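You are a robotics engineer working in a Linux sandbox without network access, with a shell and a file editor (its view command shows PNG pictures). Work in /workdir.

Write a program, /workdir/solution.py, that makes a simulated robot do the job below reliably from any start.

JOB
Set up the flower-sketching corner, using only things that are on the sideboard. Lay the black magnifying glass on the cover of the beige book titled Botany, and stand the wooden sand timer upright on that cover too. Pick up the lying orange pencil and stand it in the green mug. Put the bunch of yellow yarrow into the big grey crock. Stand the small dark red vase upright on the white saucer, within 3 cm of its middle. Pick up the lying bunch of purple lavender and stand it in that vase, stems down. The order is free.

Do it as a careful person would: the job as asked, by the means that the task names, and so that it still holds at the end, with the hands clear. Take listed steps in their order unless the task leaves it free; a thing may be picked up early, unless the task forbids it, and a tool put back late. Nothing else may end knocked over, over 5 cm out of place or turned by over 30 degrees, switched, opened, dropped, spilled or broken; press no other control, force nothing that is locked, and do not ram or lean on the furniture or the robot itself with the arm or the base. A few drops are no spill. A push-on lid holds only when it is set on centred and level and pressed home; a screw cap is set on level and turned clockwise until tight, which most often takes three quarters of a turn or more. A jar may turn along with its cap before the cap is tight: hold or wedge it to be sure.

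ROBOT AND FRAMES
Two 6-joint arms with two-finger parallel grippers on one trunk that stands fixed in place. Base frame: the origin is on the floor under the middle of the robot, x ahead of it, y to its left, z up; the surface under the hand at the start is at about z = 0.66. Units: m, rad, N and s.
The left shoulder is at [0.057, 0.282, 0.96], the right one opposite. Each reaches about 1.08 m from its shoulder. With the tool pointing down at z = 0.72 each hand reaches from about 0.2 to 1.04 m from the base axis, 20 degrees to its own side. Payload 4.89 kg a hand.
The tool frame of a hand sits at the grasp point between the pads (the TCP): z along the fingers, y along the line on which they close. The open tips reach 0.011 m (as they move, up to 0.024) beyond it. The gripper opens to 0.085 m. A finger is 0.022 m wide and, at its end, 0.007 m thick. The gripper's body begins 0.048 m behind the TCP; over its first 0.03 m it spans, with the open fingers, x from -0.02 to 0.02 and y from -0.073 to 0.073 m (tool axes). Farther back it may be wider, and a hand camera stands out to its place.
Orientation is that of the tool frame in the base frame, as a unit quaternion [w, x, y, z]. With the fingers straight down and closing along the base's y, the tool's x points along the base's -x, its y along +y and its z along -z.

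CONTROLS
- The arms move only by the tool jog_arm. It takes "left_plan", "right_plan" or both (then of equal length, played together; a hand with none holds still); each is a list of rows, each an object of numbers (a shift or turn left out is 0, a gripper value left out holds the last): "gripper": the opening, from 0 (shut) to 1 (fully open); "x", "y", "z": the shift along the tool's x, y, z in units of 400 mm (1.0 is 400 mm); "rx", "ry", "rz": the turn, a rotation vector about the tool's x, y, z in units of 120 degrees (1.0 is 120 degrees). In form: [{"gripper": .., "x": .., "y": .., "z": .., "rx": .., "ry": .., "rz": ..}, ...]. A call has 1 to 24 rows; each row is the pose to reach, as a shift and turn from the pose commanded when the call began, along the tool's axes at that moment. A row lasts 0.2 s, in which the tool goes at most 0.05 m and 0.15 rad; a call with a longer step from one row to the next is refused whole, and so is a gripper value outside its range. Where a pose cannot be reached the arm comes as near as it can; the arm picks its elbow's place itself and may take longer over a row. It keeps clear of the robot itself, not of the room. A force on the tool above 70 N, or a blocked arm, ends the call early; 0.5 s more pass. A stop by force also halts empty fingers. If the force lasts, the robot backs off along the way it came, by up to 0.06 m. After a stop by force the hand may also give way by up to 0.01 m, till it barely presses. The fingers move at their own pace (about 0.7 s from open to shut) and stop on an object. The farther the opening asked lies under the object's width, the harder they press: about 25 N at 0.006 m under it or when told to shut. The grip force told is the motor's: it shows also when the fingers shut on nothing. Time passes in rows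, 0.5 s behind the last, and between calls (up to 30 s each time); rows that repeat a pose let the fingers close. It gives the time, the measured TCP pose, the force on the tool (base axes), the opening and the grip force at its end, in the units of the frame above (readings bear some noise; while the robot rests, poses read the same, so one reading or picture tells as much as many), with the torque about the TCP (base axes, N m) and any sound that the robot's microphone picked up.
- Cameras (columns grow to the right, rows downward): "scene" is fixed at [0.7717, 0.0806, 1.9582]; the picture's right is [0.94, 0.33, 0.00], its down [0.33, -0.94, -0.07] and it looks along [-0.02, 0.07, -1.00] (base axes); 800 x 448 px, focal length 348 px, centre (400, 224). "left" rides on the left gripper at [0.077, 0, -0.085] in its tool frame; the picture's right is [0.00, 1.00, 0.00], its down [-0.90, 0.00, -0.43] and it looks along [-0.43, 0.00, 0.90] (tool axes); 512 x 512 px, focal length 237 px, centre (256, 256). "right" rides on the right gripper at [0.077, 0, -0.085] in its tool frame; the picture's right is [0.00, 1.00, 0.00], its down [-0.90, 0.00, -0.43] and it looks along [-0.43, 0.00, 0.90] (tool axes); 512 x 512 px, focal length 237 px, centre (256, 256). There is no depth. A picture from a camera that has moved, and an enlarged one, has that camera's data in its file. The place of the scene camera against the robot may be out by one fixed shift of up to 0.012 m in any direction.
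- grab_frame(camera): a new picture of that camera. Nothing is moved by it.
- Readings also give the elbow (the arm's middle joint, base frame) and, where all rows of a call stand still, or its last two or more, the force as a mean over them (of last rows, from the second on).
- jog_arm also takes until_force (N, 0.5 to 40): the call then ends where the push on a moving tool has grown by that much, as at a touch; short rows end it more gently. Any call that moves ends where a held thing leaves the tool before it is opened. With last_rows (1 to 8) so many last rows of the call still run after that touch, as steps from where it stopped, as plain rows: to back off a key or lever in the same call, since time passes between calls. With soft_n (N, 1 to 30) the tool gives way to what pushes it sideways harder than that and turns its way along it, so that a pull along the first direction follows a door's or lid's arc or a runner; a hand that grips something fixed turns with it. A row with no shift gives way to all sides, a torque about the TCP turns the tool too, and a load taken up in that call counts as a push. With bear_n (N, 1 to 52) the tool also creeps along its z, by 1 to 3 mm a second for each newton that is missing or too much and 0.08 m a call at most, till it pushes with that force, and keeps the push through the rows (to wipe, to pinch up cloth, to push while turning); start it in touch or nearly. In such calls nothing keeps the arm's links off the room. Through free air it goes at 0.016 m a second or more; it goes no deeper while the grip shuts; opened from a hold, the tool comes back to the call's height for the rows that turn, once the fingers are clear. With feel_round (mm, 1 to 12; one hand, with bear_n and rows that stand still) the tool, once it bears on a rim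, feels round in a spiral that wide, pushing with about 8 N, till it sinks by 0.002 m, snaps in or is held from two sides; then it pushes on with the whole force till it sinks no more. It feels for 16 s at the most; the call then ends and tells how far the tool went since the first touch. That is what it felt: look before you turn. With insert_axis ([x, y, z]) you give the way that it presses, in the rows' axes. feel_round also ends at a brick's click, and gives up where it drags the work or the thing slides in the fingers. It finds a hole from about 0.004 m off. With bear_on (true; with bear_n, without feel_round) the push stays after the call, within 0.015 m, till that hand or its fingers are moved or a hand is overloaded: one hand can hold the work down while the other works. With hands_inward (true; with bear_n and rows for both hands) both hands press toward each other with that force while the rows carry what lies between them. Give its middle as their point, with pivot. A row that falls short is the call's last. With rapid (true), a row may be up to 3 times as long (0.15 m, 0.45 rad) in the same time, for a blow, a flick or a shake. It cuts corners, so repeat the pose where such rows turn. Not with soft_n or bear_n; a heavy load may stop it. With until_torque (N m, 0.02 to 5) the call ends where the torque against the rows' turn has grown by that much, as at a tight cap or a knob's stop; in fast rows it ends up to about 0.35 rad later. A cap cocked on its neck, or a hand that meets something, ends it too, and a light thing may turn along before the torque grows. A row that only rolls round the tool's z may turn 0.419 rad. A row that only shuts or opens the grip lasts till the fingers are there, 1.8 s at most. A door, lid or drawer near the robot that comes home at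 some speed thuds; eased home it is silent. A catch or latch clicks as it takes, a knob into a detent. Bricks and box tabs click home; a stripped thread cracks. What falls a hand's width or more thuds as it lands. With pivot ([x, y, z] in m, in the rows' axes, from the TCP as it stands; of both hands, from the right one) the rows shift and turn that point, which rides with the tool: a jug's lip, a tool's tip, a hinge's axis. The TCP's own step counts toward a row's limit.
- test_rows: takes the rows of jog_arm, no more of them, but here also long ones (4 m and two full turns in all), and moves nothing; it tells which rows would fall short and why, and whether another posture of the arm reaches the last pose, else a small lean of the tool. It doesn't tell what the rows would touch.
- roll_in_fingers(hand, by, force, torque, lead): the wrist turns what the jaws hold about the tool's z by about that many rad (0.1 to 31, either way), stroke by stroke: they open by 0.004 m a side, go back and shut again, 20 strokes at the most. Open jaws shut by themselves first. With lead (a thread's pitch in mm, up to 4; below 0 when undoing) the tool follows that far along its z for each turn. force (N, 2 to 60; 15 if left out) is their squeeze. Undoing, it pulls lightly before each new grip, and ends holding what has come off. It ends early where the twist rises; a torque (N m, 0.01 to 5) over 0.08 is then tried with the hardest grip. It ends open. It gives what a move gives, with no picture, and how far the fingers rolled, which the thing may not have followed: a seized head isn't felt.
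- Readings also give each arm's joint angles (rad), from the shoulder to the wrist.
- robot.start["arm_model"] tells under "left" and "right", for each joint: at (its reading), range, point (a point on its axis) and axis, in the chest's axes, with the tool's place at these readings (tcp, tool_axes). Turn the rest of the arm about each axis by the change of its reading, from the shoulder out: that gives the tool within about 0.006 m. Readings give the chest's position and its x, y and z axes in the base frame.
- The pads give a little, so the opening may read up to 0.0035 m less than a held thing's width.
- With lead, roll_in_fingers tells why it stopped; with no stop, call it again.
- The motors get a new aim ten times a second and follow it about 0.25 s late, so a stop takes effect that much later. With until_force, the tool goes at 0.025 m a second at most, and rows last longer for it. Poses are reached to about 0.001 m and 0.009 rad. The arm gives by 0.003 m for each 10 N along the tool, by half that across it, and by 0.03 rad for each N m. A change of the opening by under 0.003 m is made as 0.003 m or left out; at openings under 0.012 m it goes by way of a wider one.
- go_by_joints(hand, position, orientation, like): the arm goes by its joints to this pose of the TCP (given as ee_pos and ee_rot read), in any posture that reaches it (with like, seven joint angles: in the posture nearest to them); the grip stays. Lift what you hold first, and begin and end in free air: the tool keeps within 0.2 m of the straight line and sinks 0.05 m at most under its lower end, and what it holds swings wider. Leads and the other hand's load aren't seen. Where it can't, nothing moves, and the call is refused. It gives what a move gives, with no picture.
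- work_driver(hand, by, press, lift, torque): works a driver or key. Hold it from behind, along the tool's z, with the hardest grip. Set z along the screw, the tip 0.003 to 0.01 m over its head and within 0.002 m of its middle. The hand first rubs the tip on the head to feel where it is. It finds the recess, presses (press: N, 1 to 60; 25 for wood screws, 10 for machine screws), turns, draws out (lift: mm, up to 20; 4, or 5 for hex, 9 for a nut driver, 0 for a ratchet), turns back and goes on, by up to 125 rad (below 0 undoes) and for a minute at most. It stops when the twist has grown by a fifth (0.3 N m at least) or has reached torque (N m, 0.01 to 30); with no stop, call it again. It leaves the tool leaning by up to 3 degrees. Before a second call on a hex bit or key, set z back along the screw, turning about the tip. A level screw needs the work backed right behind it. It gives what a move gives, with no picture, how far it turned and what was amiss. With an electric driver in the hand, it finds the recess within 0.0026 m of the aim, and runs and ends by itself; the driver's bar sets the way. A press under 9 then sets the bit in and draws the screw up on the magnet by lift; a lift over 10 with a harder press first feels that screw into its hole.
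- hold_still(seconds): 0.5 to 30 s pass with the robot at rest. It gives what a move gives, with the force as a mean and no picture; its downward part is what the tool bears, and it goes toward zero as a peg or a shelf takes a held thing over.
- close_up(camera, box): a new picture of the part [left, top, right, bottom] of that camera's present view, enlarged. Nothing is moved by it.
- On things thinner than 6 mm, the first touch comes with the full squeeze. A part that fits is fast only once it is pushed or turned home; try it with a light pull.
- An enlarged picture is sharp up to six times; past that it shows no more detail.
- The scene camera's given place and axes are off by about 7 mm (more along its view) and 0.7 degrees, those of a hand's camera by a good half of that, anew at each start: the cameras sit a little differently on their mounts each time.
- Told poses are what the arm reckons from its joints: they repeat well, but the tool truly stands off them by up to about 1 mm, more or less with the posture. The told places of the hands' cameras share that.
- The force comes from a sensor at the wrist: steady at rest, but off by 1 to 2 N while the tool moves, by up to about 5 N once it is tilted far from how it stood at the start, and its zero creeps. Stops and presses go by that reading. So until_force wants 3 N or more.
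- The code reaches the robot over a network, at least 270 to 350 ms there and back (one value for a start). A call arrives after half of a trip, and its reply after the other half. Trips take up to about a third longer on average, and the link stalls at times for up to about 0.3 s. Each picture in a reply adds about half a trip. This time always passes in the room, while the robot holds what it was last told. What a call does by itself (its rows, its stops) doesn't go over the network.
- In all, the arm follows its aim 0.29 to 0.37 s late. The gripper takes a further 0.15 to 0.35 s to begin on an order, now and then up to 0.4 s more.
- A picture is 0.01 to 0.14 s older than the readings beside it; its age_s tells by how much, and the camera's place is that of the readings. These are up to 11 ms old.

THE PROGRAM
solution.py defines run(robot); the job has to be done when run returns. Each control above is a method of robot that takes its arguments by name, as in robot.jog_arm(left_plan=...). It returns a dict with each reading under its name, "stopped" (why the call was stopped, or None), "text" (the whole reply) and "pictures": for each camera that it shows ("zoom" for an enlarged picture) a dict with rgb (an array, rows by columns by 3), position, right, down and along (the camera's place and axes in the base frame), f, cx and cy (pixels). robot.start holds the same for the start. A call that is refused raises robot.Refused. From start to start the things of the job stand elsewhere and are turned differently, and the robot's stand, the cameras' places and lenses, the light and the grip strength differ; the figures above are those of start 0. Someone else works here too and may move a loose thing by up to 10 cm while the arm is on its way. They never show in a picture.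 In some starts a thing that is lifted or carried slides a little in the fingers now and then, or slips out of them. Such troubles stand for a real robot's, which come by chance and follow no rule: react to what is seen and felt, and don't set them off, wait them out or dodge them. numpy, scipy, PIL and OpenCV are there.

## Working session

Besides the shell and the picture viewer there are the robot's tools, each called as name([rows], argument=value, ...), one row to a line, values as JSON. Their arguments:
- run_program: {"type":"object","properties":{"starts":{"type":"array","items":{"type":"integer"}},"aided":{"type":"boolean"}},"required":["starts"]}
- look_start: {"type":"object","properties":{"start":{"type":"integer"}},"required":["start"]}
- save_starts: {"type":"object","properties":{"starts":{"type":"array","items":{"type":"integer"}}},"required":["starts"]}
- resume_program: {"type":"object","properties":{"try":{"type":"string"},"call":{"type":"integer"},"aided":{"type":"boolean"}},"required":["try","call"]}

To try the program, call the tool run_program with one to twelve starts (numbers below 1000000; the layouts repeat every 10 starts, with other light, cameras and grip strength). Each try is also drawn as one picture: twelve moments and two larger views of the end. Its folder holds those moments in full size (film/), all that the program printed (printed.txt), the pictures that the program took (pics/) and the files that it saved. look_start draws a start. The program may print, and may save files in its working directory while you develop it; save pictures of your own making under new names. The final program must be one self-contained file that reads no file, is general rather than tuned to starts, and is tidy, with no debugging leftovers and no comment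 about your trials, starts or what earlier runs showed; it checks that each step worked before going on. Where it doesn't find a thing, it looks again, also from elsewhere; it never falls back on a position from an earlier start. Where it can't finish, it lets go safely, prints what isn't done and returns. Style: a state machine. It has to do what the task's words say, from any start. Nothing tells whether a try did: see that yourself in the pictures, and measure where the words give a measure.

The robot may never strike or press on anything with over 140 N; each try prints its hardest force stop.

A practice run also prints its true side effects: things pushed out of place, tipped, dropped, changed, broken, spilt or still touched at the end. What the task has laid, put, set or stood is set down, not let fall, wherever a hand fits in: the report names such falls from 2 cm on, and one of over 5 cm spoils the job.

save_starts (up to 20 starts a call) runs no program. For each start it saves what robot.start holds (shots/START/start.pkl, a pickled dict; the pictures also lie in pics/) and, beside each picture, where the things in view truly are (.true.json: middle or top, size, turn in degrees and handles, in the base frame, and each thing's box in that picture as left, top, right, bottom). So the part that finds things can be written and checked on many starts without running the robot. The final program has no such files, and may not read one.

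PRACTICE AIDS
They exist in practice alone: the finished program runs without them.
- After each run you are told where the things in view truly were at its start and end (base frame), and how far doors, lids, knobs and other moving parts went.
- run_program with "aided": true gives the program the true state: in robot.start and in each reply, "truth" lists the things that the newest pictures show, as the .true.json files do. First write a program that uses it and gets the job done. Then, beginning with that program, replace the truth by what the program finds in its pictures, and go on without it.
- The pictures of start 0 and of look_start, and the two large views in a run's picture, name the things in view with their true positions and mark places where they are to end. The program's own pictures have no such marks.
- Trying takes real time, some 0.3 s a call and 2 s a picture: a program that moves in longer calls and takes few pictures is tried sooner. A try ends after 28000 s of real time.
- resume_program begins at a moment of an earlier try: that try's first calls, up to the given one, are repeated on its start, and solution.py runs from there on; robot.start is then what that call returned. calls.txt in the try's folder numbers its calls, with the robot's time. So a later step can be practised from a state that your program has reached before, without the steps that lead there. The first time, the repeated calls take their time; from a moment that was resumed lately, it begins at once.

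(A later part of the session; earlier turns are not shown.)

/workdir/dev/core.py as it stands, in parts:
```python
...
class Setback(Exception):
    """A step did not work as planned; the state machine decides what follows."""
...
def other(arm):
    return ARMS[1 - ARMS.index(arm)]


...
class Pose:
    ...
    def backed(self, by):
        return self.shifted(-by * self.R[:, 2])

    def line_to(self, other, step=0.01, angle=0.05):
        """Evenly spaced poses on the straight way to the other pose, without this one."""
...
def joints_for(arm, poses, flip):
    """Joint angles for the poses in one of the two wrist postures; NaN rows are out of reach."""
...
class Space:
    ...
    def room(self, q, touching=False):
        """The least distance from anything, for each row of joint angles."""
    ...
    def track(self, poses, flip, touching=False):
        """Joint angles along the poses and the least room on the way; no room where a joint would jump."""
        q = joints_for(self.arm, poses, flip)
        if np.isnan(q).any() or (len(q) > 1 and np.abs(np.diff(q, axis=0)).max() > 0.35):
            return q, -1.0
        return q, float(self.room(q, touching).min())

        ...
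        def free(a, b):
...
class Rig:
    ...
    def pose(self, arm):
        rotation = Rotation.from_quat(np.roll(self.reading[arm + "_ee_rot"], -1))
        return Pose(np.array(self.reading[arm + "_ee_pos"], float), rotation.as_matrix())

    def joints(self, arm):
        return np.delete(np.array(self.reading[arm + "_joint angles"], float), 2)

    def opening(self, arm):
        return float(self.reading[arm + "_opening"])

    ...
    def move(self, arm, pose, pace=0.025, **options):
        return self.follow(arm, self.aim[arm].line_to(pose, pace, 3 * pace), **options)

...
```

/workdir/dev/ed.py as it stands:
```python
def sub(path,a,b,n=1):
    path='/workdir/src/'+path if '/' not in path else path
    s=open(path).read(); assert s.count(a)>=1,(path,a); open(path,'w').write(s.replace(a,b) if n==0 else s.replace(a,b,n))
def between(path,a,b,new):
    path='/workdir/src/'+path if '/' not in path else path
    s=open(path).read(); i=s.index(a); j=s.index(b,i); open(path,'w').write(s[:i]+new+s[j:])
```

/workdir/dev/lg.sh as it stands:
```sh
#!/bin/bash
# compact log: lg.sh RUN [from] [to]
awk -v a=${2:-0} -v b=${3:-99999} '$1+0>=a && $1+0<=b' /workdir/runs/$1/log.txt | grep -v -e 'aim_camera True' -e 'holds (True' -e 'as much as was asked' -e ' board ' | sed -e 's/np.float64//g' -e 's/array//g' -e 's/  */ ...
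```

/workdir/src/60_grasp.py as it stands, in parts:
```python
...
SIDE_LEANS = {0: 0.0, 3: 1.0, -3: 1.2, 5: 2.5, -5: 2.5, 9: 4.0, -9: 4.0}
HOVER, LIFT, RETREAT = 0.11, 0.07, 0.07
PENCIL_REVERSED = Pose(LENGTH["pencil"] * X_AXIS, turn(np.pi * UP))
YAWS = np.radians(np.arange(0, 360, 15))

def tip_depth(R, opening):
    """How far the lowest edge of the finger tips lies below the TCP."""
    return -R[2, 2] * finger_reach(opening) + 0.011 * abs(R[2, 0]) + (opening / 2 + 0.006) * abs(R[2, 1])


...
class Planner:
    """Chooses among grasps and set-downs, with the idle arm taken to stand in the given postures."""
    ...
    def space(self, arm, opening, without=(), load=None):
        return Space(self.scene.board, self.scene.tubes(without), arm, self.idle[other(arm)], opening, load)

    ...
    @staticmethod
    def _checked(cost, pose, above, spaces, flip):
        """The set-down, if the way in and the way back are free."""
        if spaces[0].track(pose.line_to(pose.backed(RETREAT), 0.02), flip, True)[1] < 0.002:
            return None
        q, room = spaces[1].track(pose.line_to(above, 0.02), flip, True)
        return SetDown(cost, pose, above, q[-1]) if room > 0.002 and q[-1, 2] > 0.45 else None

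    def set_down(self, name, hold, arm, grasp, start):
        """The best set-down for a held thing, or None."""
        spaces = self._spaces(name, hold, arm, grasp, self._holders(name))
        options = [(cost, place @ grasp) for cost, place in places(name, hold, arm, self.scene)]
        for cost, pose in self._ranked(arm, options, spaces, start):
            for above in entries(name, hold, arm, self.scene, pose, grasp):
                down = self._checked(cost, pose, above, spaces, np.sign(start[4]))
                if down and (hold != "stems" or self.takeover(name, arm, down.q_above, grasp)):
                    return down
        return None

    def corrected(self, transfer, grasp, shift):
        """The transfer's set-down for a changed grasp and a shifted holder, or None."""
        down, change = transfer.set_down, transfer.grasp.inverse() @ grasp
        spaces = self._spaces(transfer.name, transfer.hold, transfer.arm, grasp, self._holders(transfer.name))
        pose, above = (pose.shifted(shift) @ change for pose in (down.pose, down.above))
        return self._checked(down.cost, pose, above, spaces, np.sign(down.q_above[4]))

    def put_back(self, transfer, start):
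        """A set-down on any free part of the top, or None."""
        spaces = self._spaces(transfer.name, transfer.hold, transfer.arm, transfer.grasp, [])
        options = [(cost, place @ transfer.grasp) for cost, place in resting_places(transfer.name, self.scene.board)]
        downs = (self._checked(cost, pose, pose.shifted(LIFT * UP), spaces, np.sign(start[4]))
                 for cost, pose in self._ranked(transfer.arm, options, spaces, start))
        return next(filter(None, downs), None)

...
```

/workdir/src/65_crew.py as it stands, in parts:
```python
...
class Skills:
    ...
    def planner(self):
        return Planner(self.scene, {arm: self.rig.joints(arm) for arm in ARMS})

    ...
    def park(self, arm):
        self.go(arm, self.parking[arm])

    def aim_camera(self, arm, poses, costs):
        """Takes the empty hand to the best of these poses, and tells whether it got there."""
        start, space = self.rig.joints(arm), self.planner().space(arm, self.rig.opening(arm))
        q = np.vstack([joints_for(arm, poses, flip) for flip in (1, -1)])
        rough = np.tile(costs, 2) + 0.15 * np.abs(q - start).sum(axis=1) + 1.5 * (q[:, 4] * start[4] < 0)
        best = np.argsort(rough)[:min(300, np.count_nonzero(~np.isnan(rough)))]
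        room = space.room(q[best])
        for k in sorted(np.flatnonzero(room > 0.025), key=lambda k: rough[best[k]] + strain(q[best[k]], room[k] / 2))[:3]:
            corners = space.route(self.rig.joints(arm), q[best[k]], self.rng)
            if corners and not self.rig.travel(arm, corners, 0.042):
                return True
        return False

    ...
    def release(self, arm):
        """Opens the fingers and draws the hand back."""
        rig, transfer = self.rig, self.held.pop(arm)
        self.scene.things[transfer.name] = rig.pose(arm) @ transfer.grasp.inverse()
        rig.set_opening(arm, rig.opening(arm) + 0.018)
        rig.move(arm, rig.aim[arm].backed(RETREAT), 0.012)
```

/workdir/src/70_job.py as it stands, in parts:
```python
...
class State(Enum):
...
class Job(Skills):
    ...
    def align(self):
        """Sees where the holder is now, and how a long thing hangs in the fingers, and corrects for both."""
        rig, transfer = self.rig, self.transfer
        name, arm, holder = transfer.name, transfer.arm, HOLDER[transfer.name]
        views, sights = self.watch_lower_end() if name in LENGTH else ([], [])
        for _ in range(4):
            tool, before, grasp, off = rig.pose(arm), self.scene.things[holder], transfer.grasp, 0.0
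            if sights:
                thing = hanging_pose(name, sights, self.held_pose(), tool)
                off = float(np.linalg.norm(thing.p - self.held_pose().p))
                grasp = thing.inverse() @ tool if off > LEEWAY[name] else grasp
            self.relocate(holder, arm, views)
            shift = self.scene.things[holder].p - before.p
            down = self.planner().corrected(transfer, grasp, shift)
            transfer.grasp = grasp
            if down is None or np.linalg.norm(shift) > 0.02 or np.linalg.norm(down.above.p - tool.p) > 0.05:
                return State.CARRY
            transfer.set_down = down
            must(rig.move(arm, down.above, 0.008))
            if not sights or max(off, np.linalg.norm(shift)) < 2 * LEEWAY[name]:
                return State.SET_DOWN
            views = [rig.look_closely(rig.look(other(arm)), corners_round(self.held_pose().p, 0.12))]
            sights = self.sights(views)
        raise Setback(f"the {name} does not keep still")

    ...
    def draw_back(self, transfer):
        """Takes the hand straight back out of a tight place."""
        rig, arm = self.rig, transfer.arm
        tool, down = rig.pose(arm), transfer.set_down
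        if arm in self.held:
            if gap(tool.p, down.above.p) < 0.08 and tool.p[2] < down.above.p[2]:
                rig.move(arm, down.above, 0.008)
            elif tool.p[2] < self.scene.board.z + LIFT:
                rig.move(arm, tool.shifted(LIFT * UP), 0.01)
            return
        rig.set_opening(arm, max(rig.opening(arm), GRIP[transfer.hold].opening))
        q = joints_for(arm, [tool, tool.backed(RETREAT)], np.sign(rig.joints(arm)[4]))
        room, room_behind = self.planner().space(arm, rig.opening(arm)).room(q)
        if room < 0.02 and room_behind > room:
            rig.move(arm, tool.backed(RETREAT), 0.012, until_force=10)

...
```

```bash
cd /workdir; cat > /tmp/e1.py <<'EOF'
exec(open('/workdir/dev/ed.py').read())
sub('65_crew.py','''        room = space.room(q[best])
        for k in sorted''','''        room = np.min([space.room(q[best]) for space in [space] + self.spaces_to_come(arm)], axis=0)
        for k in sorted''')
sub('65_crew.py','''    def aim_camera(self, arm, poses, costs):''','''    def spaces_to_come(self, arm):
        """The arm's space while the other one sets down what it holds, and draws back."""
        transfer = self.held.get(other(arm))
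        if not transfer:
            return []
        down = transfer.set_down
        q = joints_for(transfer.arm, [down.pose, down.pose.backed(retreat(transfer.hold))], np.sign(down.q_above[4]))
        return [Planner(self.scene, {transfer.arm: row}).space(arm, self.rig.opening(arm)) for row in q if not np.isnan(row).any()]

    def aim_camera(self, arm, poses, costs):''')
sub('70_job.py','''            down = self.planner().corrected(transfer, grasp, shift)
            transfer.grasp = grasp
            if down is None or np.linalg.norm(shift) > 0.02 or np.linalg.norm(down.above.p - tool.p) > 0.05:
                return State.CARRY
''','''            down = self.planner().corrected(transfer, grasp, shift)
            transfer.grasp = grasp
            if np.linalg.norm(shift) > 0.02 or (down and np.linalg.norm(down.above.p - tool.p) > 0.05):
                return State.CARRY
            if down is None:
                self.park(other(arm))
                raise Setback(f"there is no room to lower the {name} here")
''')
sub('60_grasp.py','''HOVER, LIFT, RETREAT = 0.11, 0.07, 0.07
''','''HOVER, LIFT = 0.11, 0.07
''')
sub('60_grasp.py','''def tip_depth(R, opening):''','''def retreat(hold):
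    """How far the hand draws back after letting go; the lavender may tip toward it."""
    return 0.1 if hold == "lavender" else 0.07


def tip_depth(R, opening):''')
sub('60_grasp.py','''    def _checked(cost, pose, above, spaces, flip):
        """The set-down, if the way in and the way back are free."""
        if spaces[0].track(pose.line_to(pose.backed(RETREAT), 0.02), flip, True)[1] < 0.002:''','''    def _checked(hold, cost, pose, above, spaces, flip):
        """The set-down, if the way in and the way back are free."""
        if spaces[0].track(pose.line_to(pose.backed(retreat(hold)), 0.02), flip, True)[1] < 0.002:''')
sub('60_grasp.py','self._checked(cost, pose, above, spaces, np.sign(start[4]))','self._checked(hold, cost, pose, above, spaces, np.sign(start[4]))')
sub('60_grasp.py','self._checked(down.cost, pose','self._checked(transfer.hold, down.cost, pose')
sub('60_grasp.py','self._checked(cost, pose, pose.shifted','self._checked(transfer.hold, cost, pose, pose.shifted')
sub('65_crew.py','rig.aim[arm].backed(RETREAT), 0.012)','rig.aim[arm].backed(retreat(transfer.hold)), 0.012)')
sub('70_job.py','''        q = joints_for(arm, [tool, tool.backed(RETREAT)], np.sign(rig.joints(arm)[4]))''','''        behind = tool.backed(retreat(transfer.hold))
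        q = joints_for(arm, [tool, behind], np.sign(rig.joints(arm)[4]))''')
sub('70_job.py','rig.move(arm, tool.backed(RETREAT), 0.012, until_force=10)','rig.move(arm, behind, 0.012, until_force=10)')
EOF
python3 /tmp/e1.py; grep -n RETREAT src/*; bash dev/mk.sh dev/truth.py dev/log.py; cat /tmp/t6.py; time python3 /tmp/t6.py
```

```text
exec(open('/tmp/t3.py').read().split("if __name__")[0])
for s in (20,31,32,23,34,35,26,37,28,39):
    sc,park,R=scene_at(f'028_start{s}',13); T=sc.things; t0=time.time(); line=f'{s}'
    def show(ts): return ' '.join(f"{t.arm[0]}{t.cost:.1f}/{np.degrees(np.arcsin(-t.grasp.R[0,2])):.0f}/{np.degrees(np.arcsin(t.grasp.R[1,2])):.0f}" for t in ts[:2])
    for name in HOLDER:
        ts=Planner(sc,park).transfers(name,'stems' if name=='yarrow' else name,park); line+=f' |{name[:3]} '+show(ts)
        if ts: T[name]=ts[0].set_down.pose@ts[0].grasp.inverse(); sc.placed.add(name)
    print(line,round(time.time()-t0,1))
20 |mag r1.3/-0/0 r1.7/-0/0 |tim r1.7/-19/5 r1.8/-17/10 |yar l2.3/20/0 l2.5/10/0 |vas l0.6/-0/0 l0.6/-0/0 |lav l2.5/10/0 l2.9/20/0 |pen l3.5/10/0 l3.7/20/0 13.8
31 |mag r1.3/-0/0 r1.6/-0/0 |tim r1.0/-0/0 r1.0/-0/0 |yar r1.9/10/0 r2.2/20/0 |vas r1.6/-19/-5 r1.6/-0/0 |lav l3.2/10/0 r3.5/10/0 |pen r3.1/-0/0 r3.2/-0/0 4.3
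32 |mag r1.1/-0/0 r1.7/10/0 |tim r1.4/-0/0 r1.4/-17/10 |yar l2.2/20/0 l2.4/10/0 |vas l0.7/-0/0 l0.7/-0/0 |lav l1.6/10/0 l1.6/20/0 |pen l2.9/-0/0 r3.1/-0/0 13.3
23 |mag r1.1/-0/0 r1.6/-0/0 |tim r0.8/-0/0 r0.8/-0/0 |yar l2.3/20/0 l2.4/10/0 |vas r1.7/-17/10 r1.7/-19/5 |lav r2.7/20/0 r2.8/10/0 |pen l2.8/-0/0 r3.1/-0/0 14.3
34 |mag r1.1/-0/0 r1.5/-0/0 |tim r2.5/-0/0 r2.5/-38/-10 |yar r2.4/10/0 r2.4/20/0 |vas r0.8/-0/0 r0.8/-0/0 |lav l1.7/20/0 r2.0/20/0 |pen l3.6/10/0 l3.7/20/0 5.7
35 |mag r1.3/-0/0 r1.9/-10/0 |tim r1.4/-0/0 r1.5/-0/0 |yar l2.0/20/0 l2.4/10/0 |vas r0.6/-0/0 r0.6/-0/0 |lav l2.0/10/0 l2.1/20/0 |pen l3.3/-0/0 l3.3/-0/0 13.8
26 |mag r1.3/-0/0 r1.4/-0/0 |tim r1.5/-14/14 r1.5/-17/10 |yar r2.0/10/0 r2.2/20/0 |vas r0.9/-0/0 r1.0/-0/0 |lav r2.2/20/0 l2.3/20/0 |pen l3.6/20/0 l3.7/10/0 5.7
37 |mag r1.1/-0/0 r1.5/-0/0 |tim r1.0/-0/0 r1.0/-0/0 |yar l2.4/10/0 l2.6/20/0 |vas r1.2/-0/0 r1.2/-0/0 |lav r2.6/20/0 r2.7/10/0 |pen l3.2/10/0 l3.5/-0/0 14.9
28 |mag r0.9/-0/0 r1.1/-0/0 |tim r3.9/-19/-5 r4.3/-17/-10 |yar r1.9/10/0 l2.2/20/0 |vas l0.9/-0/0 l0.9/-0/0 |lav r8.1/-0/3 r8.8/-0/5 |pen r3.1/-0/0 r3.2/-0/0 3.6
39 |mag r1.4/-0/0 r1.5/-0/0 |tim r0.8/-0/0 r0.8/-0/0 |yar r1.9/10/0 r2.2/20/0 |vas l1.4/-20/-0 r1.4/-0/0 |lav r1.9/20/0 r2.1/10/0 |pen r3.1/-0/0 r3.2/-0/0 5.1
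real	1m38.345s
user	1m37.998s
sys	0m0.412s
```

run_program(starts=[50,51,52,53,54,55,56,57,58,59], aided=true)

```text
start 50: the program ran to its end; ended at 872 s after 396 calls; force stops 0; side effects: cut yarrow broken; cut lavender broken; picture: runs/056_start50/film.png
truly, at the start (base frame, m): magnifying glass middle [0.772, 0.004, 0.664], turned 54.0 degrees; botany book middle [0.773, -0.237, 0.696], turned -36.0 degrees; sand timer middle [0.727, 0.198, 0.7], turned 89.0 degrees; pencil middle [0.276, 0.162, 0.664], turned 45.0 degrees; yarrow bunch middle [0.435, 0.211, 0.678], turned -49.0 degrees; stoneware crock middle [0.969, -0.066, 0.779], turned 126.0 degrees; glazed vase middle [0.616, 0.067, 0.715], turned 80.0 degrees; saucer middle [0.489, -0.094, 0.669], turned -133.0 degrees; lavender bunch middle [0.525, 0.402, 0.671], turned 161.0 degrees
truly, at the end (base frame, m): magnifying glass middle [0.792, -0.21, 0.704], turned -30.0 degrees; botany book middle [0.773, -0.237, 0.696], turned -36.0 degrees; sand timer middle [0.756, -0.267, 0.74], turned 59.0 degrees; pencil middle [0.36, 0.588, 0.739], turned 170.0 degrees; mug top [0.371, 0.572, 0.667], turned -111.0 degrees; yarrow bunch middle [0.218, 0.215, 0.676], turned -35.0 degrees; stoneware crock middle [0.969, -0.066, 0.779], turned 126.0 degrees; glazed vase middle [0.489, -0.095, 0.72], turned 70.0 degrees; saucer middle [0.489, -0.094, 0.669], turned -133.0 degrees; lavender bunch middle [0.679, -0.103, 0.692], turned -5.0 degrees; red vase top [0.489, -0.095, 0.67], turned 70.0 degrees
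truly, parts that move: right sideboard door turns from 0 (shut) to 100 (open) degrees: 0 at the start, 0 to 0 on the way, 0 at the end; middle sideboard door turns from 0 (shut) to 100 (open) degrees: 0 at the start, 0 to 0 on the way, 0 at the end
grasp: stopped in row 4 (left hand): the held thing left the tool; the | grasp: the yarrow has been moved | grasp: the thing has left the fingers | grasp: the thing has left the fingers | the yarrow cannot be found | carry: stopped in row 22 (left hand): the held thing left the tool; th | carry: stopped in row 19 (right hand): the held thing left the tool; t | carry: stopped in row 11 (left hand): the held thing left the tool; th | Not done: the yarrow is in the crock | Not done: the lavender st

start 51: the program ran to its end; ended at 495 s after 234 calls; force stops 0; side effects: none; picture: runs/056_start51/film.png
truly, at the start (base frame, m): magnifying glass middle [0.595, -0.245, 0.664], turned 53.0 degrees; botany book middle [0.773, -0.308, 0.696], turned -36.0 degrees; sand timer middle [0.749, 0.071, 0.7], turned 141.0 degrees; pencil middle [0.276, 0.091, 0.664], turned 45.0 degrees; mug top [0.484, 0.394, 0.667], turned -175.0 degrees; yarrow bunch middle [0.435, 0.14, 0.678], turned -49.0 degrees; stoneware crock middle [0.902, -0.113, 0.779], turned -45.0 degrees; glazed vase middle [0.791, 0.004, 0.715], turned -107.0 degrees; saucer middle [0.504, -0.127, 0.669], turned 92.0 degrees; lavender bunch middle [0.6, 0.255, 0.671], turned 138.0 degrees; red vase top [0.791, 0.004, 0.665], turned -107.0 degrees
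truly, at the end (base frame, m): magnifying glass middle [0.754, -0.335, 0.704], turned -30.0 degrees; botany book middle [0.773, -0.308, 0.696], turned -36.0 degrees; sand timer middle [0.795, -0.28, 0.74], turned 126.0 degrees; pencil middle [0.499, 0.409, 0.742], turned 44.0 degrees; yarrow bunch middle [0.903, -0.124, 0.759], turned 151.0 degrees; stoneware crock middle [0.902, -0.113, 0.779], turned -45.0 degrees; glazed vase middle [0.506, -0.124, 0.72], turned -108.0 degrees; saucer middle [0.504, -0.127, 0.669], turned 92.0 degrees; lavender bunch middle [0.502, -0.119, 0.782], turned -154.0 degrees; red vase top [0.506, -0.124, 0.67], turned -108.0 degrees
truly, parts that move: right sideboard door turns from 0 (shut) to 100 (open) degrees: 0 at the start, 0 to 0 on the way, 0 at the end; middle sideboard door turns from 0 (shut) to 100 (open) degrees: 0 at the start, 0 to 0 on the way, 0 at the end

start 52: the program ran to its end; ended at 910 s after 397 calls; force stops 0; side effects: none; picture: runs/056_start52/film.png
truly, at the start (base frame, m): magnifying glass middle [0.609, -0.114, 0.664], turned 29.0 degrees; botany book middle [0.809, -0.272, 0.696], turned -36.0 degrees; sand timer middle [0.742, 0.152, 0.7], turned -59.0 degrees; pencil middle [0.312, 0.127, 0.664], turned 45.0 degrees; mug top [0.604, 0.356, 0.667], turned 152.0 degrees; yarrow bunch middle [0.471, 0.176, 0.678], turned -49.0 degrees; stoneware crock middle [0.989, -0.078, 0.779], turned 47.0 degrees; glazed vase middle [0.7, 0.021, 0.715], turned 92.0 degrees; saucer middle [0.545, -0.01, 0.669], turned -45.0 degrees; lavender bunch middle [0.582, 0.224, 0.671], turned -45.0 degrees; red vase top [0.7, 0.021, 0.665], turned 92.0 degrees
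truly, at the end (base frame, m): magnifying glass middle [0.787, -0.301, 0.704], turned -30.0 degrees; botany book middle [0.809, -0.272, 0.696], turned -36.0 degrees; sand timer middle [0.833, -0.244, 0.74], turned -89.0 degrees; pencil middle [0.622, 0.362, 0.739], turned -138.0 degrees; mug top [0.604, 0.356, 0.667], turned 152.0 degrees; yarrow bunch middle [1.0, -0.083, 0.755], turned -111.0 degrees; stoneware crock middle [0.989, -0.078, 0.779], turned 47.0 degrees; glazed vase middle [0.545, -0.01, 0.72], turned 92.0 degrees; saucer middle [0.545, -0.01, 0.669], turned -45.0 degrees; lavender bunch middle [0.541, -0.006, 0.781], turned -90.0 degrees; red vase top [0.545, -0.01, 0.67], turned 92.0 degrees
truly, parts that move: middle sideboard door turns from 0 (shut) to 100 (open) degrees: 0 at the start, 0 to 0 on the way, 0 at the end
grasp: stopped in row 4 (right hand): the held thing left the tool; th | carry: stopped in row 7 (right hand): the held thing left the tool; th | grasp: the thing has left the fingers | align: the other hand cannot see the lavender's stems | align: the other hand cannot see the lavender's stems | align: the other hand cannot see the lavender's stems

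start 53: the program ran to its end; ended at 553 s after 249 calls; force stops 0; side effects: none; picture: runs/056_start53/film.png
truly, at the start (base frame, m): magnifying glass middle [0.676, -0.169, 0.664], turned -132.0 degrees; botany book middle [0.809, -0.343, 0.696], turned -36.0 degrees; sand timer middle [0.652, -0.033, 0.7], turned -114.0 degrees; pencil middle [0.312, 0.056, 0.664], turned 45.0 degrees; mug top [0.452, 0.363, 0.667], turned 151.0 degrees; yarrow bunch middle [0.471, 0.105, 0.678], turned -49.0 degrees; stoneware crock middle [0.938, -0.148, 0.779], turned -45.0 degrees; glazed vase middle [0.779, 0.105, 0.715], turned 58.0 degrees; saucer middle [0.503, -0.156, 0.669], turned -63.0 degrees; lavender bunch middle [0.624, 0.198, 0.671], turned 127.0 degrees; red vase top [0.779, 0.105, 0.665], turned 58.0 degrees
truly, at the end (base frame, m): magnifying glass middle [0.789, -0.371, 0.704], turned 150.0 degrees; botany book middle [0.809, -0.343, 0.696], turned -36.0 degrees; sand timer middle [0.831, -0.315, 0.74], turned -144.0 degrees; pencil middle [0.438, 0.379, 0.742], turned -18.0 degrees; mug top [0.452, 0.363, 0.667], turned 151.0 degrees; yarrow bunch middle [0.934, -0.124, 0.751], turned 179.0 degrees; stoneware crock middle [0.938, -0.148, 0.779], turned -45.0 degrees; glazed vase middle [0.5, -0.157, 0.72], turned 42.0 degrees; saucer middle [0.503, -0.156, 0.669], turned -63.0 degrees; lavender bunch middle [0.501, -0.163, 0.778], turned 157.0 degrees; red vase top [0.5, -0.157, 0.67], turned 42.0 degrees
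truly, parts that move: right sideboard door turns from 0 (shut) to 100 (open) degrees: 0 at the start, 0 to 0 on the way, 0 at the end; middle sideboard door turns from 0 (shut) to 100 (open) degrees: 0 at the start, 0 to 0 on the way, 0 at the end
set_down: the thing has left the fingers

start 54: the program ran to its end; ended at 587 s after 279 calls; force stops 0; side effects: none; picture: runs/056_start54/film.png
truly, at the start (base frame, m): magnifying glass middle [0.525, -0.178, 0.664], turned 170.0 degrees; botany book middle [0.738, -0.272, 0.696], turned -36.0 degrees; sand timer middle [0.791, 0.07, 0.7], turned 2.0 degrees; pencil middle [0.241, 0.127, 0.664], turned 45.0 degrees; mug top [0.476, 0.414, 0.667], turned -138.0 degrees; yarrow bunch middle [0.4, 0.176, 0.678], turned -49.0 degrees; stoneware crock middle [0.867, -0.077, 0.779], turned -45.0 degrees; glazed vase middle [0.636, 0.108, 0.715], turned 106.0 degrees; saucer middle [0.541, 0.005, 0.669], turned -64.0 degrees; lavender bunch middle [0.518, 0.228, 0.671], turned -52.0 degrees
truly, at the end (base frame, m): magnifying glass middle [0.718, -0.301, 0.704], turned 150.0 degrees; botany book middle [0.738, -0.272, 0.696], turned -36.0 degrees; sand timer middle [0.76, -0.244, 0.74], turned -13.0 degrees; pencil middle [0.47, 0.433, 0.74], turned 118.0 degrees; mug top [0.476, 0.414, 0.667], turned -138.0 degrees; yarrow bunch middle [0.867, -0.089, 0.754], turned 165.0 degrees; stoneware crock middle [0.867, -0.077, 0.779], turned -45.0 degrees; glazed vase middle [0.539, 0.005, 0.72], turned 106.0 degrees; saucer middle [0.541, 0.005, 0.669], turned -64.0 degrees; lavender bunch middle [0.433, 0.27, 0.671], turned -30.0 degrees; red vase top [0.539, 0.005, 0.67], turned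 106.0 degrees
truly, parts that move: right sideboard door turns from 0 (shut) to 100 (open) degrees: 0 at the start, 0 to 0 on the way, 0 at the end; middle sideboard door turns from 0 (shut) to 100 (open) degrees: 0 at the start, 0 to 0 on the way, 0 at the end
align: the other hand cannot see the lavender's stems | align: the other hand cannot see the lavender's stems | align: the other hand cannot see the lavender's stems | align: the other hand cannot see the lavender's stems | align: the other hand cannot see the lavender's stems | align: the other hand cannot see the lavender's stems | Not done: the lavender stands in the vase

start 55: the program ran to its end; ended at 528 s after 249 calls; force stops 0; side effects: none; picture: runs/056_start55/film.png
truly, at the start (base frame, m): magnifying glass middle [0.42, -0.177, 0.664], turned -146.0 degrees; botany book middle [0.479, -0.415, 0.696], turned -81.0 degrees; sand timer middle [0.699, -0.134, 0.7], turned -176.0 degrees; pencil middle [0.41, 0.219, 0.664], turned 0.0 degrees; yarrow bunch middle [0.557, 0.141, 0.678], turned -94.0 degrees; stoneware crock middle [0.708, -0.368, 0.779], turned -90.0 degrees; glazed vase middle [0.597, -0.21, 0.715], turned 13.0 degrees; saucer middle [0.575, -0.063, 0.669], turned 164.0 degrees; lavender bunch middle [0.764, 0.052, 0.671], turned 115.0 degrees; red vase top [0.597, -0.21, 0.665], turned 13.0 degrees
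truly, at the end (base frame, m): magnifying glass middle [0.513, -0.41, 0.704], turned 105.0 degrees; botany book middle [0.479, -0.415, 0.696], turned -81.0 degrees; sand timer middle [0.446, -0.421, 0.74], turned 155.0 degrees; pencil middle [0.783, 0.426, 0.739], turned 114.0 degrees; mug top [0.768, 0.438, 0.667], turned 170.0 degrees; yarrow bunch middle [0.711, -0.358, 0.774], turned 140.0 degrees; stoneware crock middle [0.708, -0.368, 0.779], turned -90.0 degrees; glazed vase middle [0.573, -0.066, 0.72], turned 42.0 degrees; saucer middle [0.575, -0.063, 0.669], turned 164.0 degrees; lavender bunch middle [0.568, -0.061, 0.781], turned -165.0 degrees; red vase top [0.573, -0.066, 0.67], turned 42.0 degrees
truly, parts that move: right sideboard door turns from 0 (shut) to 100 (open) degrees: 0 at the start, 0 to 0 on the way, 0 at the end; middle sideboard door turns from 0 (shut) to 100 (open) degrees: 0 at the start, 0 to 0 on the way, 0 at the end
grasp: the vase has been moved

start 56: the program ran to its end; ended at 531 s after 246 calls; force stops 0; side effects: none; picture: runs/056_start56/film.png
truly, at the start (base frame, m): magnifying glass middle [0.467, -0.169, 0.664], turned 126.0 degrees; botany book middle [0.738, -0.272, 0.696], turned -36.0 degrees; sand timer middle [0.68, 0.204, 0.7], turned 46.0 degrees; pencil middle [0.241, 0.127, 0.664], turned 45.0 degrees; mug top [0.36, 0.435, 0.667], turned 14.0 degrees; yarrow bunch middle [0.4, 0.176, 0.678], turned -49.0 degrees; stoneware crock middle [0.867, -0.077, 0.779], turned -45.0 degrees; glazed vase middle [0.733, 0.033, 0.715], turned -32.0 degrees; saucer middle [0.525, -0.052, 0.669], turned -142.0 degrees; lavender bunch middle [0.535, 0.198, 0.671], turned 139.0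 degrees; red vase top [0.733, 0.033, 0.665], turned -32.0 degrees
truly, at the end (base frame, m): magnifying glass middle [0.717, -0.301, 0.704], turned 135.0 degrees; botany book middle [0.738, -0.272, 0.696], turned -36.0 degrees; sand timer middle [0.762, -0.244, 0.74], turned 17.0 degrees; pencil middle [0.35, 0.452, 0.739], turned 134.0 degrees; mug top [0.36, 0.435, 0.667], turned 14.0 degrees; yarrow bunch middle [0.862, -0.095, 0.748], turned -170.0 degrees; stoneware crock middle [0.867, -0.077, 0.779], turned -45.0 degrees; glazed vase middle [0.526, -0.05, 0.72], turned -32.0 degrees; saucer middle [0.525, -0.052, 0.669], turned -142.0 degrees; lavender bunch middle [0.529, -0.055, 0.779], turned 106.0 degrees; red vase top [0.526, -0.05, 0.67], turned -32.0 degrees
grasp: the yarrow has been moved

start 57: the program ran to its end; ended at 480 s after 223 calls; force stops 0; side effects: none; picture: runs/056_start57/film.png
truly, at the start (base frame, m): magnifying glass middle [0.691, -0.131, 0.664], turned 42.0 degrees; botany book middle [0.809, -0.343, 0.696], turned -36.0 degrees; sand timer middle [0.569, -0.001, 0.7], turned 66.0 degrees; pencil middle [0.312, 0.056, 0.664], turned 45.0 degrees; mug top [0.429, 0.415, 0.667], turned -77.0 degrees; yarrow bunch middle [0.471, 0.105, 0.678], turned -49.0 degrees; stoneware crock middle [0.938, -0.148, 0.779], turned -45.0 degrees; glazed vase middle [0.747, 0.082, 0.715], turned -53.0 degrees; saucer middle [0.45, -0.11, 0.669], turned -65.0 degrees; lavender bunch middle [0.609, 0.2, 0.671], turned 125.0 degrees; red vase top [0.747, 0.082, 0.665], turned -53.0 degrees
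truly, at the end (base frame, m): magnifying glass middle [0.785, -0.372, 0.704], turned -30.0 degrees; botany book middle [0.809, -0.343, 0.696], turned -36.0 degrees; sand timer middle [0.829, -0.317, 0.74], turned 51.0 degrees; pencil middle [0.426, 0.434, 0.739], turned -127.0 degrees; mug top [0.429, 0.415, 0.667], turned -77.0 degrees; yarrow bunch middle [0.941, -0.136, 0.746], turned 126.0 degrees; stoneware crock middle [0.938, -0.148, 0.779], turned -45.0 degrees; glazed vase middle [0.451, -0.109, 0.72], turned -53.0 degrees; saucer middle [0.45, -0.11, 0.669], turned -65.0 degrees; lavender bunch middle [0.455, -0.114, 0.782], turned 135.0 degrees; red vase top [0.451, -0.109, 0.67], turned -53.0 degrees
truly, parts that move: middle sideboard door turns from 0 (shut) to 100 (open) degrees: 0 at the start, 0 to 0 on the way, 0 at the end

start 58: the program ran to its end; ended at 507 s after 236 calls; force stops 0; side effects: none; picture: runs/056_start58/film.png
truly, at the start (base frame, m): magnifying glass middle [0.691, -0.126, 0.664], turned 154.0 degrees; botany book middle [0.809, -0.272, 0.696], turned -36.0 degrees; sand timer middle [0.879, 0.053, 0.7], turned 141.0 degrees; pencil middle [0.312, 0.127, 0.664], turned 45.0 degrees; yarrow bunch middle [0.471, 0.176, 0.678], turned -49.0 degrees; stoneware crock middle [0.938, -0.077, 0.779], turned -45.0 degrees; glazed vase middle [0.788, 0.003, 0.715], turned 177.0 degrees; saucer middle [0.561, -0.022, 0.669], turned 129.0 degrees; lavender bunch middle [0.702, 0.225, 0.671], turned -25.0 degrees
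truly, at the end (base frame, m): magnifying glass middle [0.788, -0.303, 0.704], turned 150.0 degrees; botany book middle [0.809, -0.272, 0.696], turned -36.0 degrees; sand timer middle [0.83, -0.245, 0.74], turned 126.0 degrees; pencil middle [0.442, 0.491, 0.742], turned -94.0 degrees; mug top [0.443, 0.47, 0.667], turned 152.0 degrees; yarrow bunch middle [0.936, -0.091, 0.758], turned 143.0 degrees; stoneware crock middle [0.938, -0.077, 0.779], turned -45.0 degrees; glazed vase middle [0.56, -0.023, 0.72], turned 156.0 degrees; saucer middle [0.561, -0.022, 0.669], turned 129.0 degrees; lavender bunch middle [0.562, -0.026, 0.782], turned 59.0 degrees; red vase top [0.56, -0.023, 0.67], turned 156.0 degrees
truly, parts that move: middle sideboard door turns from 0 (shut) to 100 (open) degrees: 0 at the start, 0 to 0 on the way, 0 at the end

start 59: the program ran to its end; ended at 592 s after 285 calls; force stops 0; side effects: none; picture: runs/056_start59/film.png
truly, at the start (base frame, m): magnifying glass middle [0.431, -0.107, 0.664], turned 144.0 degrees; botany book middle [0.774, -0.308, 0.696], turned -36.0 degrees; sand timer middle [0.704, 0.071, 0.7], turned 149.0 degrees; pencil middle [0.276, 0.091, 0.664], turned 45.0 degrees; mug top [0.389, 0.442, 0.667], turned 39.0 degrees; yarrow bunch middle [0.435, 0.141, 0.678], turned -49.0 degrees; stoneware crock middle [0.902, -0.112, 0.779], turned -45.0 degrees; glazed vase middle [0.775, -0.01, 0.715], turned -84.0 degrees; saucer middle [0.552, -0.066, 0.669], turned -48.0 degrees; lavender bunch middle [0.616, 0.25, 0.671], turned -76.0 degrees
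truly, at the end (base frame, m): magnifying glass middle [0.752, -0.337, 0.704], turned 135.0 degrees; botany book middle [0.774, -0.307, 0.696], turned -36.0 degrees; sand timer middle [0.796, -0.28, 0.74], turned 119.0 degrees; pencil middle [0.398, 0.462, 0.742], turned 41.0 degrees; mug top [0.389, 0.442, 0.667], turned 39.0 degrees; yarrow bunch middle [0.903, -0.124, 0.758], turned 153.0 degrees; stoneware crock middle [0.902, -0.112, 0.779], turned -45.0 degrees; glazed vase middle [0.552, -0.068, 0.72], turned -84.0 degrees; saucer middle [0.552, -0.066, 0.669], turned -48.0 degrees; lavender bunch middle [0.547, -0.066, 0.783], turned -111.0 degrees; red vase top [0.552, -0.068, 0.67], turned -84.0 degrees
truly, parts that move: middle sideboard door turns from 0 (shut) to 100 (open) degrees: 0 at the start, 0 to 0 on the way, 0 at the end; right sideboard door turns from 0 (shut) to 100 (open) degrees: 0 at the start, 0 to 0 on the way, 0 at the end
align: the other hand cannot see the lavender's stems | align: the other hand cannot see the lavender's stems | align: the other hand cannot see the lavender's stems
```

```bash
cd /workdir; W=150 dev/lg.sh 056_start50 | grep -v -e ' see ' -e ' end survey' | sed -n 22,175p
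```

```text
 115.7 APPROACH timer call 43
 124.2 end approach ([0.727, 0.198, 0.7], 89.0, 0) cpu 0.1
 124.2 GRASP timer call 47
 131.8 grip r 0.0: 33.3/44.8
 135.4 end grasp ([0.727, 0.198, 0.77], 89.0, 0) cpu 0.1
 135.4 CARRY timer call 54
 140.3 end carry ([0.756, -0.267, 0.792], 59.0, 0) cpu 0.1
 140.3 ALIGN timer call 55
 142.9 end align ([0.756, -0.267, 0.792], 59.0, 0) cpu 0.9
 142.9 SET_DOWN timer call 57
 149.1 lower ((-0.0015), ([ 0.6, -0.3, 0.1]), 0.0333, 44.5)
 151.8 grip r 51.3: 51.5/0.1
 153.9 end set_down ([0.756, -0.267, 0.74], 59.0, 0) cpu 0.4
 153.9 CHECK timer call 62
 153.9 end check ([0.756, -0.267, 0.74], 59.0, 0) cpu 0.1
 153.9 CHOOSE timer call 63
 153.9 plan stems left flip 1.0 cost 2.3 lean 20 side -1.0 down [0.4135 0.2116 0.8234] cpu 12.7
 153.9 APPROACH yarrow call 63
 182.9 end approach ([0.435, 0.211, 0.678], -49.0, 1) cpu 1.6
 182.9 GRASP yarrow call 69
 191.9 feel_for_top 0.0013
 194.6 grip l 9.4: 12.8/13.6
 195.9 squeeze_gently 9.4>12.5/13.0
 195.9 gripped [-0. -1.2 0. ] -0.5
 198.7 ODD 80 jog_arm ['stopped in row 4 (left hand): the held thing left the tool']
 200.4 end grasp ([0.427, 0.222, 0.678], -52.0, 1) cpu 1.3
 200.4 SAY grasp: stopped in row 4 (left hand): the held thing left the tool; the commanded pose is now the measured one
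 200.4 RECOVER yarrow call 80
 204.1 grip l 6.3: 7.0/0.0
 205.5 holds (False, 0.007, 0.1)
 207.3 grip l 34.0: 33.9/0.1
 211.0 end recover ([0.427, 0.222, 0.678], -52.0, 1) cpu 0.0
 211.0 SEARCH yarrow call 85
 218.2 end search ([0.427, 0.222, 0.678], -52.0, 1) cpu 4.0
 218.2 CHOOSE yarrow call 92
 218.2 plan stems left flip 1.0 cost 2.3 lean 20 side -1.0 down [0.4135 0.2116 0.8234] cpu 13.5
 218.2 APPROACH yarrow call 92
 249.1 end approach ([0.427, 0.222, 0.678], -52.0, 1) cpu 1.5
 249.1 GRASP yarrow call 98
 251.1 end grasp ([0.34, 0.205, 0.678], -52.0, 1) cpu 0.4
 251.1 SAY grasp: the yarrow has been moved
 251.1 RECOVER yarrow call 100
 253.1 grip l 34.0: 33.9/0.0
 253.1 end recover ([0.34, 0.205, 0.678], -52.0, 1) cpu 0.0
 253.1 SEARCH yarrow call 101
 260.8 end search ([0.34, 0.205, 0.678], -52.0, 1) cpu 4.1
 260.8 CHOOSE yarrow call 108
 260.8 plan stems left flip 1.0 cost 2.9 lean 10 side -1.0 down [0.4592 0.26 0.8207] cpu 15.2
 260.8 APPROACH yarrow call 108
 292.2 end approach ([0.34, 0.205, 0.678], -52.0, 1) cpu 1.5
 292.2 GRASP yarrow call 113
 301.1 feel_for_top 0.0014
 303.8 grip l 9.4: 12.5/14.8
 305.1 squeeze_gently 9.4>12.2/8.0
 305.1 gripped [ 0. -0.2 0. ] 0.1
 309.6 end grasp ([0.341, 0.206, 0.748], -52.0, 1) cpu 1.2
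 309.6 CARRY yarrow call 124
 317.2 end carry ([0.46, 0.253, 0.864], 155.0, 91) cpu 0.2
 317.2 HAND_OVER yarrow call 126
 317.2 plan heads right flip 1.0 cost 3.9 lean 90 side -1.0 down [ 0.9699 -0.0596 0.873 ] cpu 0.1
 317.2 APPROACH yarrow call 126
 328.2 end approach ([0.46, 0.253, 0.864], 154.0, 91) cpu 0.1
 328.2 GRASP yarrow call 131
 334.7 grip r 35.5: 37.8/5.7
 337.9 grip r 39.0: 40.0/0.1
 339.4 grip r 34.2: 36.8/8.9
 340.8 squeeze_gently 34.2>36.8/8.4
 340.8 ODD 139 jog_arm ['stopped in row 1 (right hand): the held thing left the tool']
 342.1 grip l 30.2: 30.1/0.0
 348.0 grip r 31.1: 31.4/0.1
 349.3 holds (False, 0.0314, 0.0)
 349.3 end grasp ([0.339, 0.124, 0.667], 11.0, 171) cpu 0.0
 349.3 SAY grasp: the thing has left the fingers
 349.3 RECOVER yarrow call 143
 352.9 grip r 28.1: 28.2/0.0
 354.3 holds (False, 0.0282, 0.0)
 356.5 grip r 80.0: 80.0/0.1
 360.4 end recover ([0.339, 0.124, 0.667], 11.0, 171) cpu 0.0
 360.4 SEARCH yarrow call 148
 377.2 end search ([0.339, 0.124, 0.667], 11.0, 171) cpu 4.3
 377.2 CHOOSE yarrow call 157
 377.2 plan stems left flip -1.0 cost 12.7 lean 13 side 1.0 down [0.5451 0.068 0.8147] cpu 3.0
 377.2 APPROACH yarrow call 157
 401.1 end approach ([0.339, 0.124, 0.667], 11.0, 171) cpu 1.4
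 401.1 GRASP yarrow call 163
 410.3 feel_for_top 0.0011
 414.0 grip l 9.4: 11.5/5.9
 417.3 grip l 12.9: 12.5/0.0
 418.9 grip l 8.1: 11.2/16.4
 420.3 squeeze_gently 8.1>10.9/16.9
 420.3 gripped [0. 3.1 0. ] -0.5
 424.9 end grasp ([0.338, 0.125, 0.737], 11.0, 171) cpu 1.2
 424.9 CARRY yarrow call 177
 434.9 end carry ([0.557, 0.052, 0.864], 125.0, 81) cpu 0.2
 434.9 HAND_OVER yarrow call 180
 434.9 plan heads right flip 1.0 cost 3.7 lean 90 side -1.0 down [ 0.9699 -0.0596 0.873 ] cpu 0.1
 434.9 APPROACH yarrow call 180
 443.5 end approach ([0.557, 0.052, 0.864], 125.0, 81) cpu 0.1
 443.5 GRASP yarrow call 184
 450.1 grip r 35.5: 38.7/13.8
 451.4 squeeze_gently 35.5>38.1/12.3
 451.4 ODD 189 jog_arm ['stopped in row 1 (right hand): the held thing left the tool']
 453.7 grip l 28.2: 28.5/0.1
 459.6 grip r 32.5: 32.6/0.1
 460.9 holds (False, 0.0326, 0.0)
 460.9 end grasp ([0.516, 0.14, 0.824], 151.0, 21) cpu 0.0
 460.9 SAY grasp: the thing has left the fingers
 460.9 RECOVER yarrow call 193
 464.6 grip r 29.4: 30.1/0.0
 465.9 holds (False, 0.0301, 0.1)
 467.9 grip r 80.0: 80.0/0.1
 471.8 end recover ([0.517, 0.14, 0.824], 151.0, 21) cpu 0.0
 471.8 SEARCH yarrow call 198
 471.8 ODD 199 go_by_joints ['heard: thu']
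 531.3 area yellow scene #64 0.0
 545.0 area yellow right #66 0.0
 547.6 area yellow right #68 0.0
 547.6 SAY the yarrow cannot be found
 547.6 end search ([0.229, 0.198, 0.724], -43.0, 35) cpu 24.0
 547.6 CHOOSE yarrow call 227
 547.6 plan vase right flip 1.0 cost 0.5 lean 0 side 1.0 down [ 0.4891 -0.0936 0.774 ] cpu 0.2
 547.6 APPROACH vase call 227
 556.6 end approach ([0.616, 0.067, 0.715], 80.0, 0) cpu 0.1
 556.6 GRASP vase call 232
 564.7 grip r 0.0: 35.2/44.2
 568.2 end grasp ([0.616, 0.068, 0.785], 80.0, 1) cpu 0.1
 568.2 CARRY vase call 239
 571.0 end carry ([0.489, -0.092, 0.763], 70.0, 2) cpu 0.0
 571.0 ALIGN vase call 240
 572.8 end align ([0.489, -0.093, 0.763], 70.0, 2) cpu 0.1
 572.8 SET_DOWN vase call 242
 579.8 lower ((0.0039), ([-0.3, -0.3, 1.2]), 0.0349, 44.9)
 582.0 grip r 52.9: 52.8/0.0
 584.3 end set_down ([0.489, -0.095, 0.72], 70.0, 0) cpu 0.1
 584.3 CHECK vase call 248
 584.3 end check ([0.489, -0.095, 0.72], 70.0, 0) cpu 0.1
 584.3 CHOOSE vase call 249
 584.3 plan lavender left flip 1.0 cost 2.5 lean 10 side -1.0 down [ 0.4858 -0.082 0.8378] cpu 0.2
 584.3 APPROACH lavender call 249
 603.5 end approach ([0.525, 0.402, 0.671], 161.0, 2) cpu 0.9
 603.5 GRASP lavender call 256
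 612.0 feel_for_top 0.0012
 615.4 grip l 43.3: 46.4/12.1
 616.7 squeeze_gently 43.3>46.4/12.0
 616.7 gripped [-0. 1.1 0. ] 0.1
 621.0 end grasp ([0.526, 0.401, 0.74], 161.0, 2) cpu 0.7
 621.0 CARRY lavender call 267
 622.8 ODD 269 jog_arm ['heard: thu', 'stopped in row 22 (left hand): the held thing left the tool']
 628.1 end carry ([0.617, 0.193, 0.671], 65.0, 2) cpu 0.1
 628.1 SAY carry: stopped in row 22 (left hand): the held thing left the tool; the commanded pose is now the measured one
 628.1 RECOVER lavender call 269
 631.8 grip l 40.2: 39.7/0.0
 633.1 holds (False, 0.0397, 0.1)
 634.9 grip l 62.0: 62.4/0.1
```

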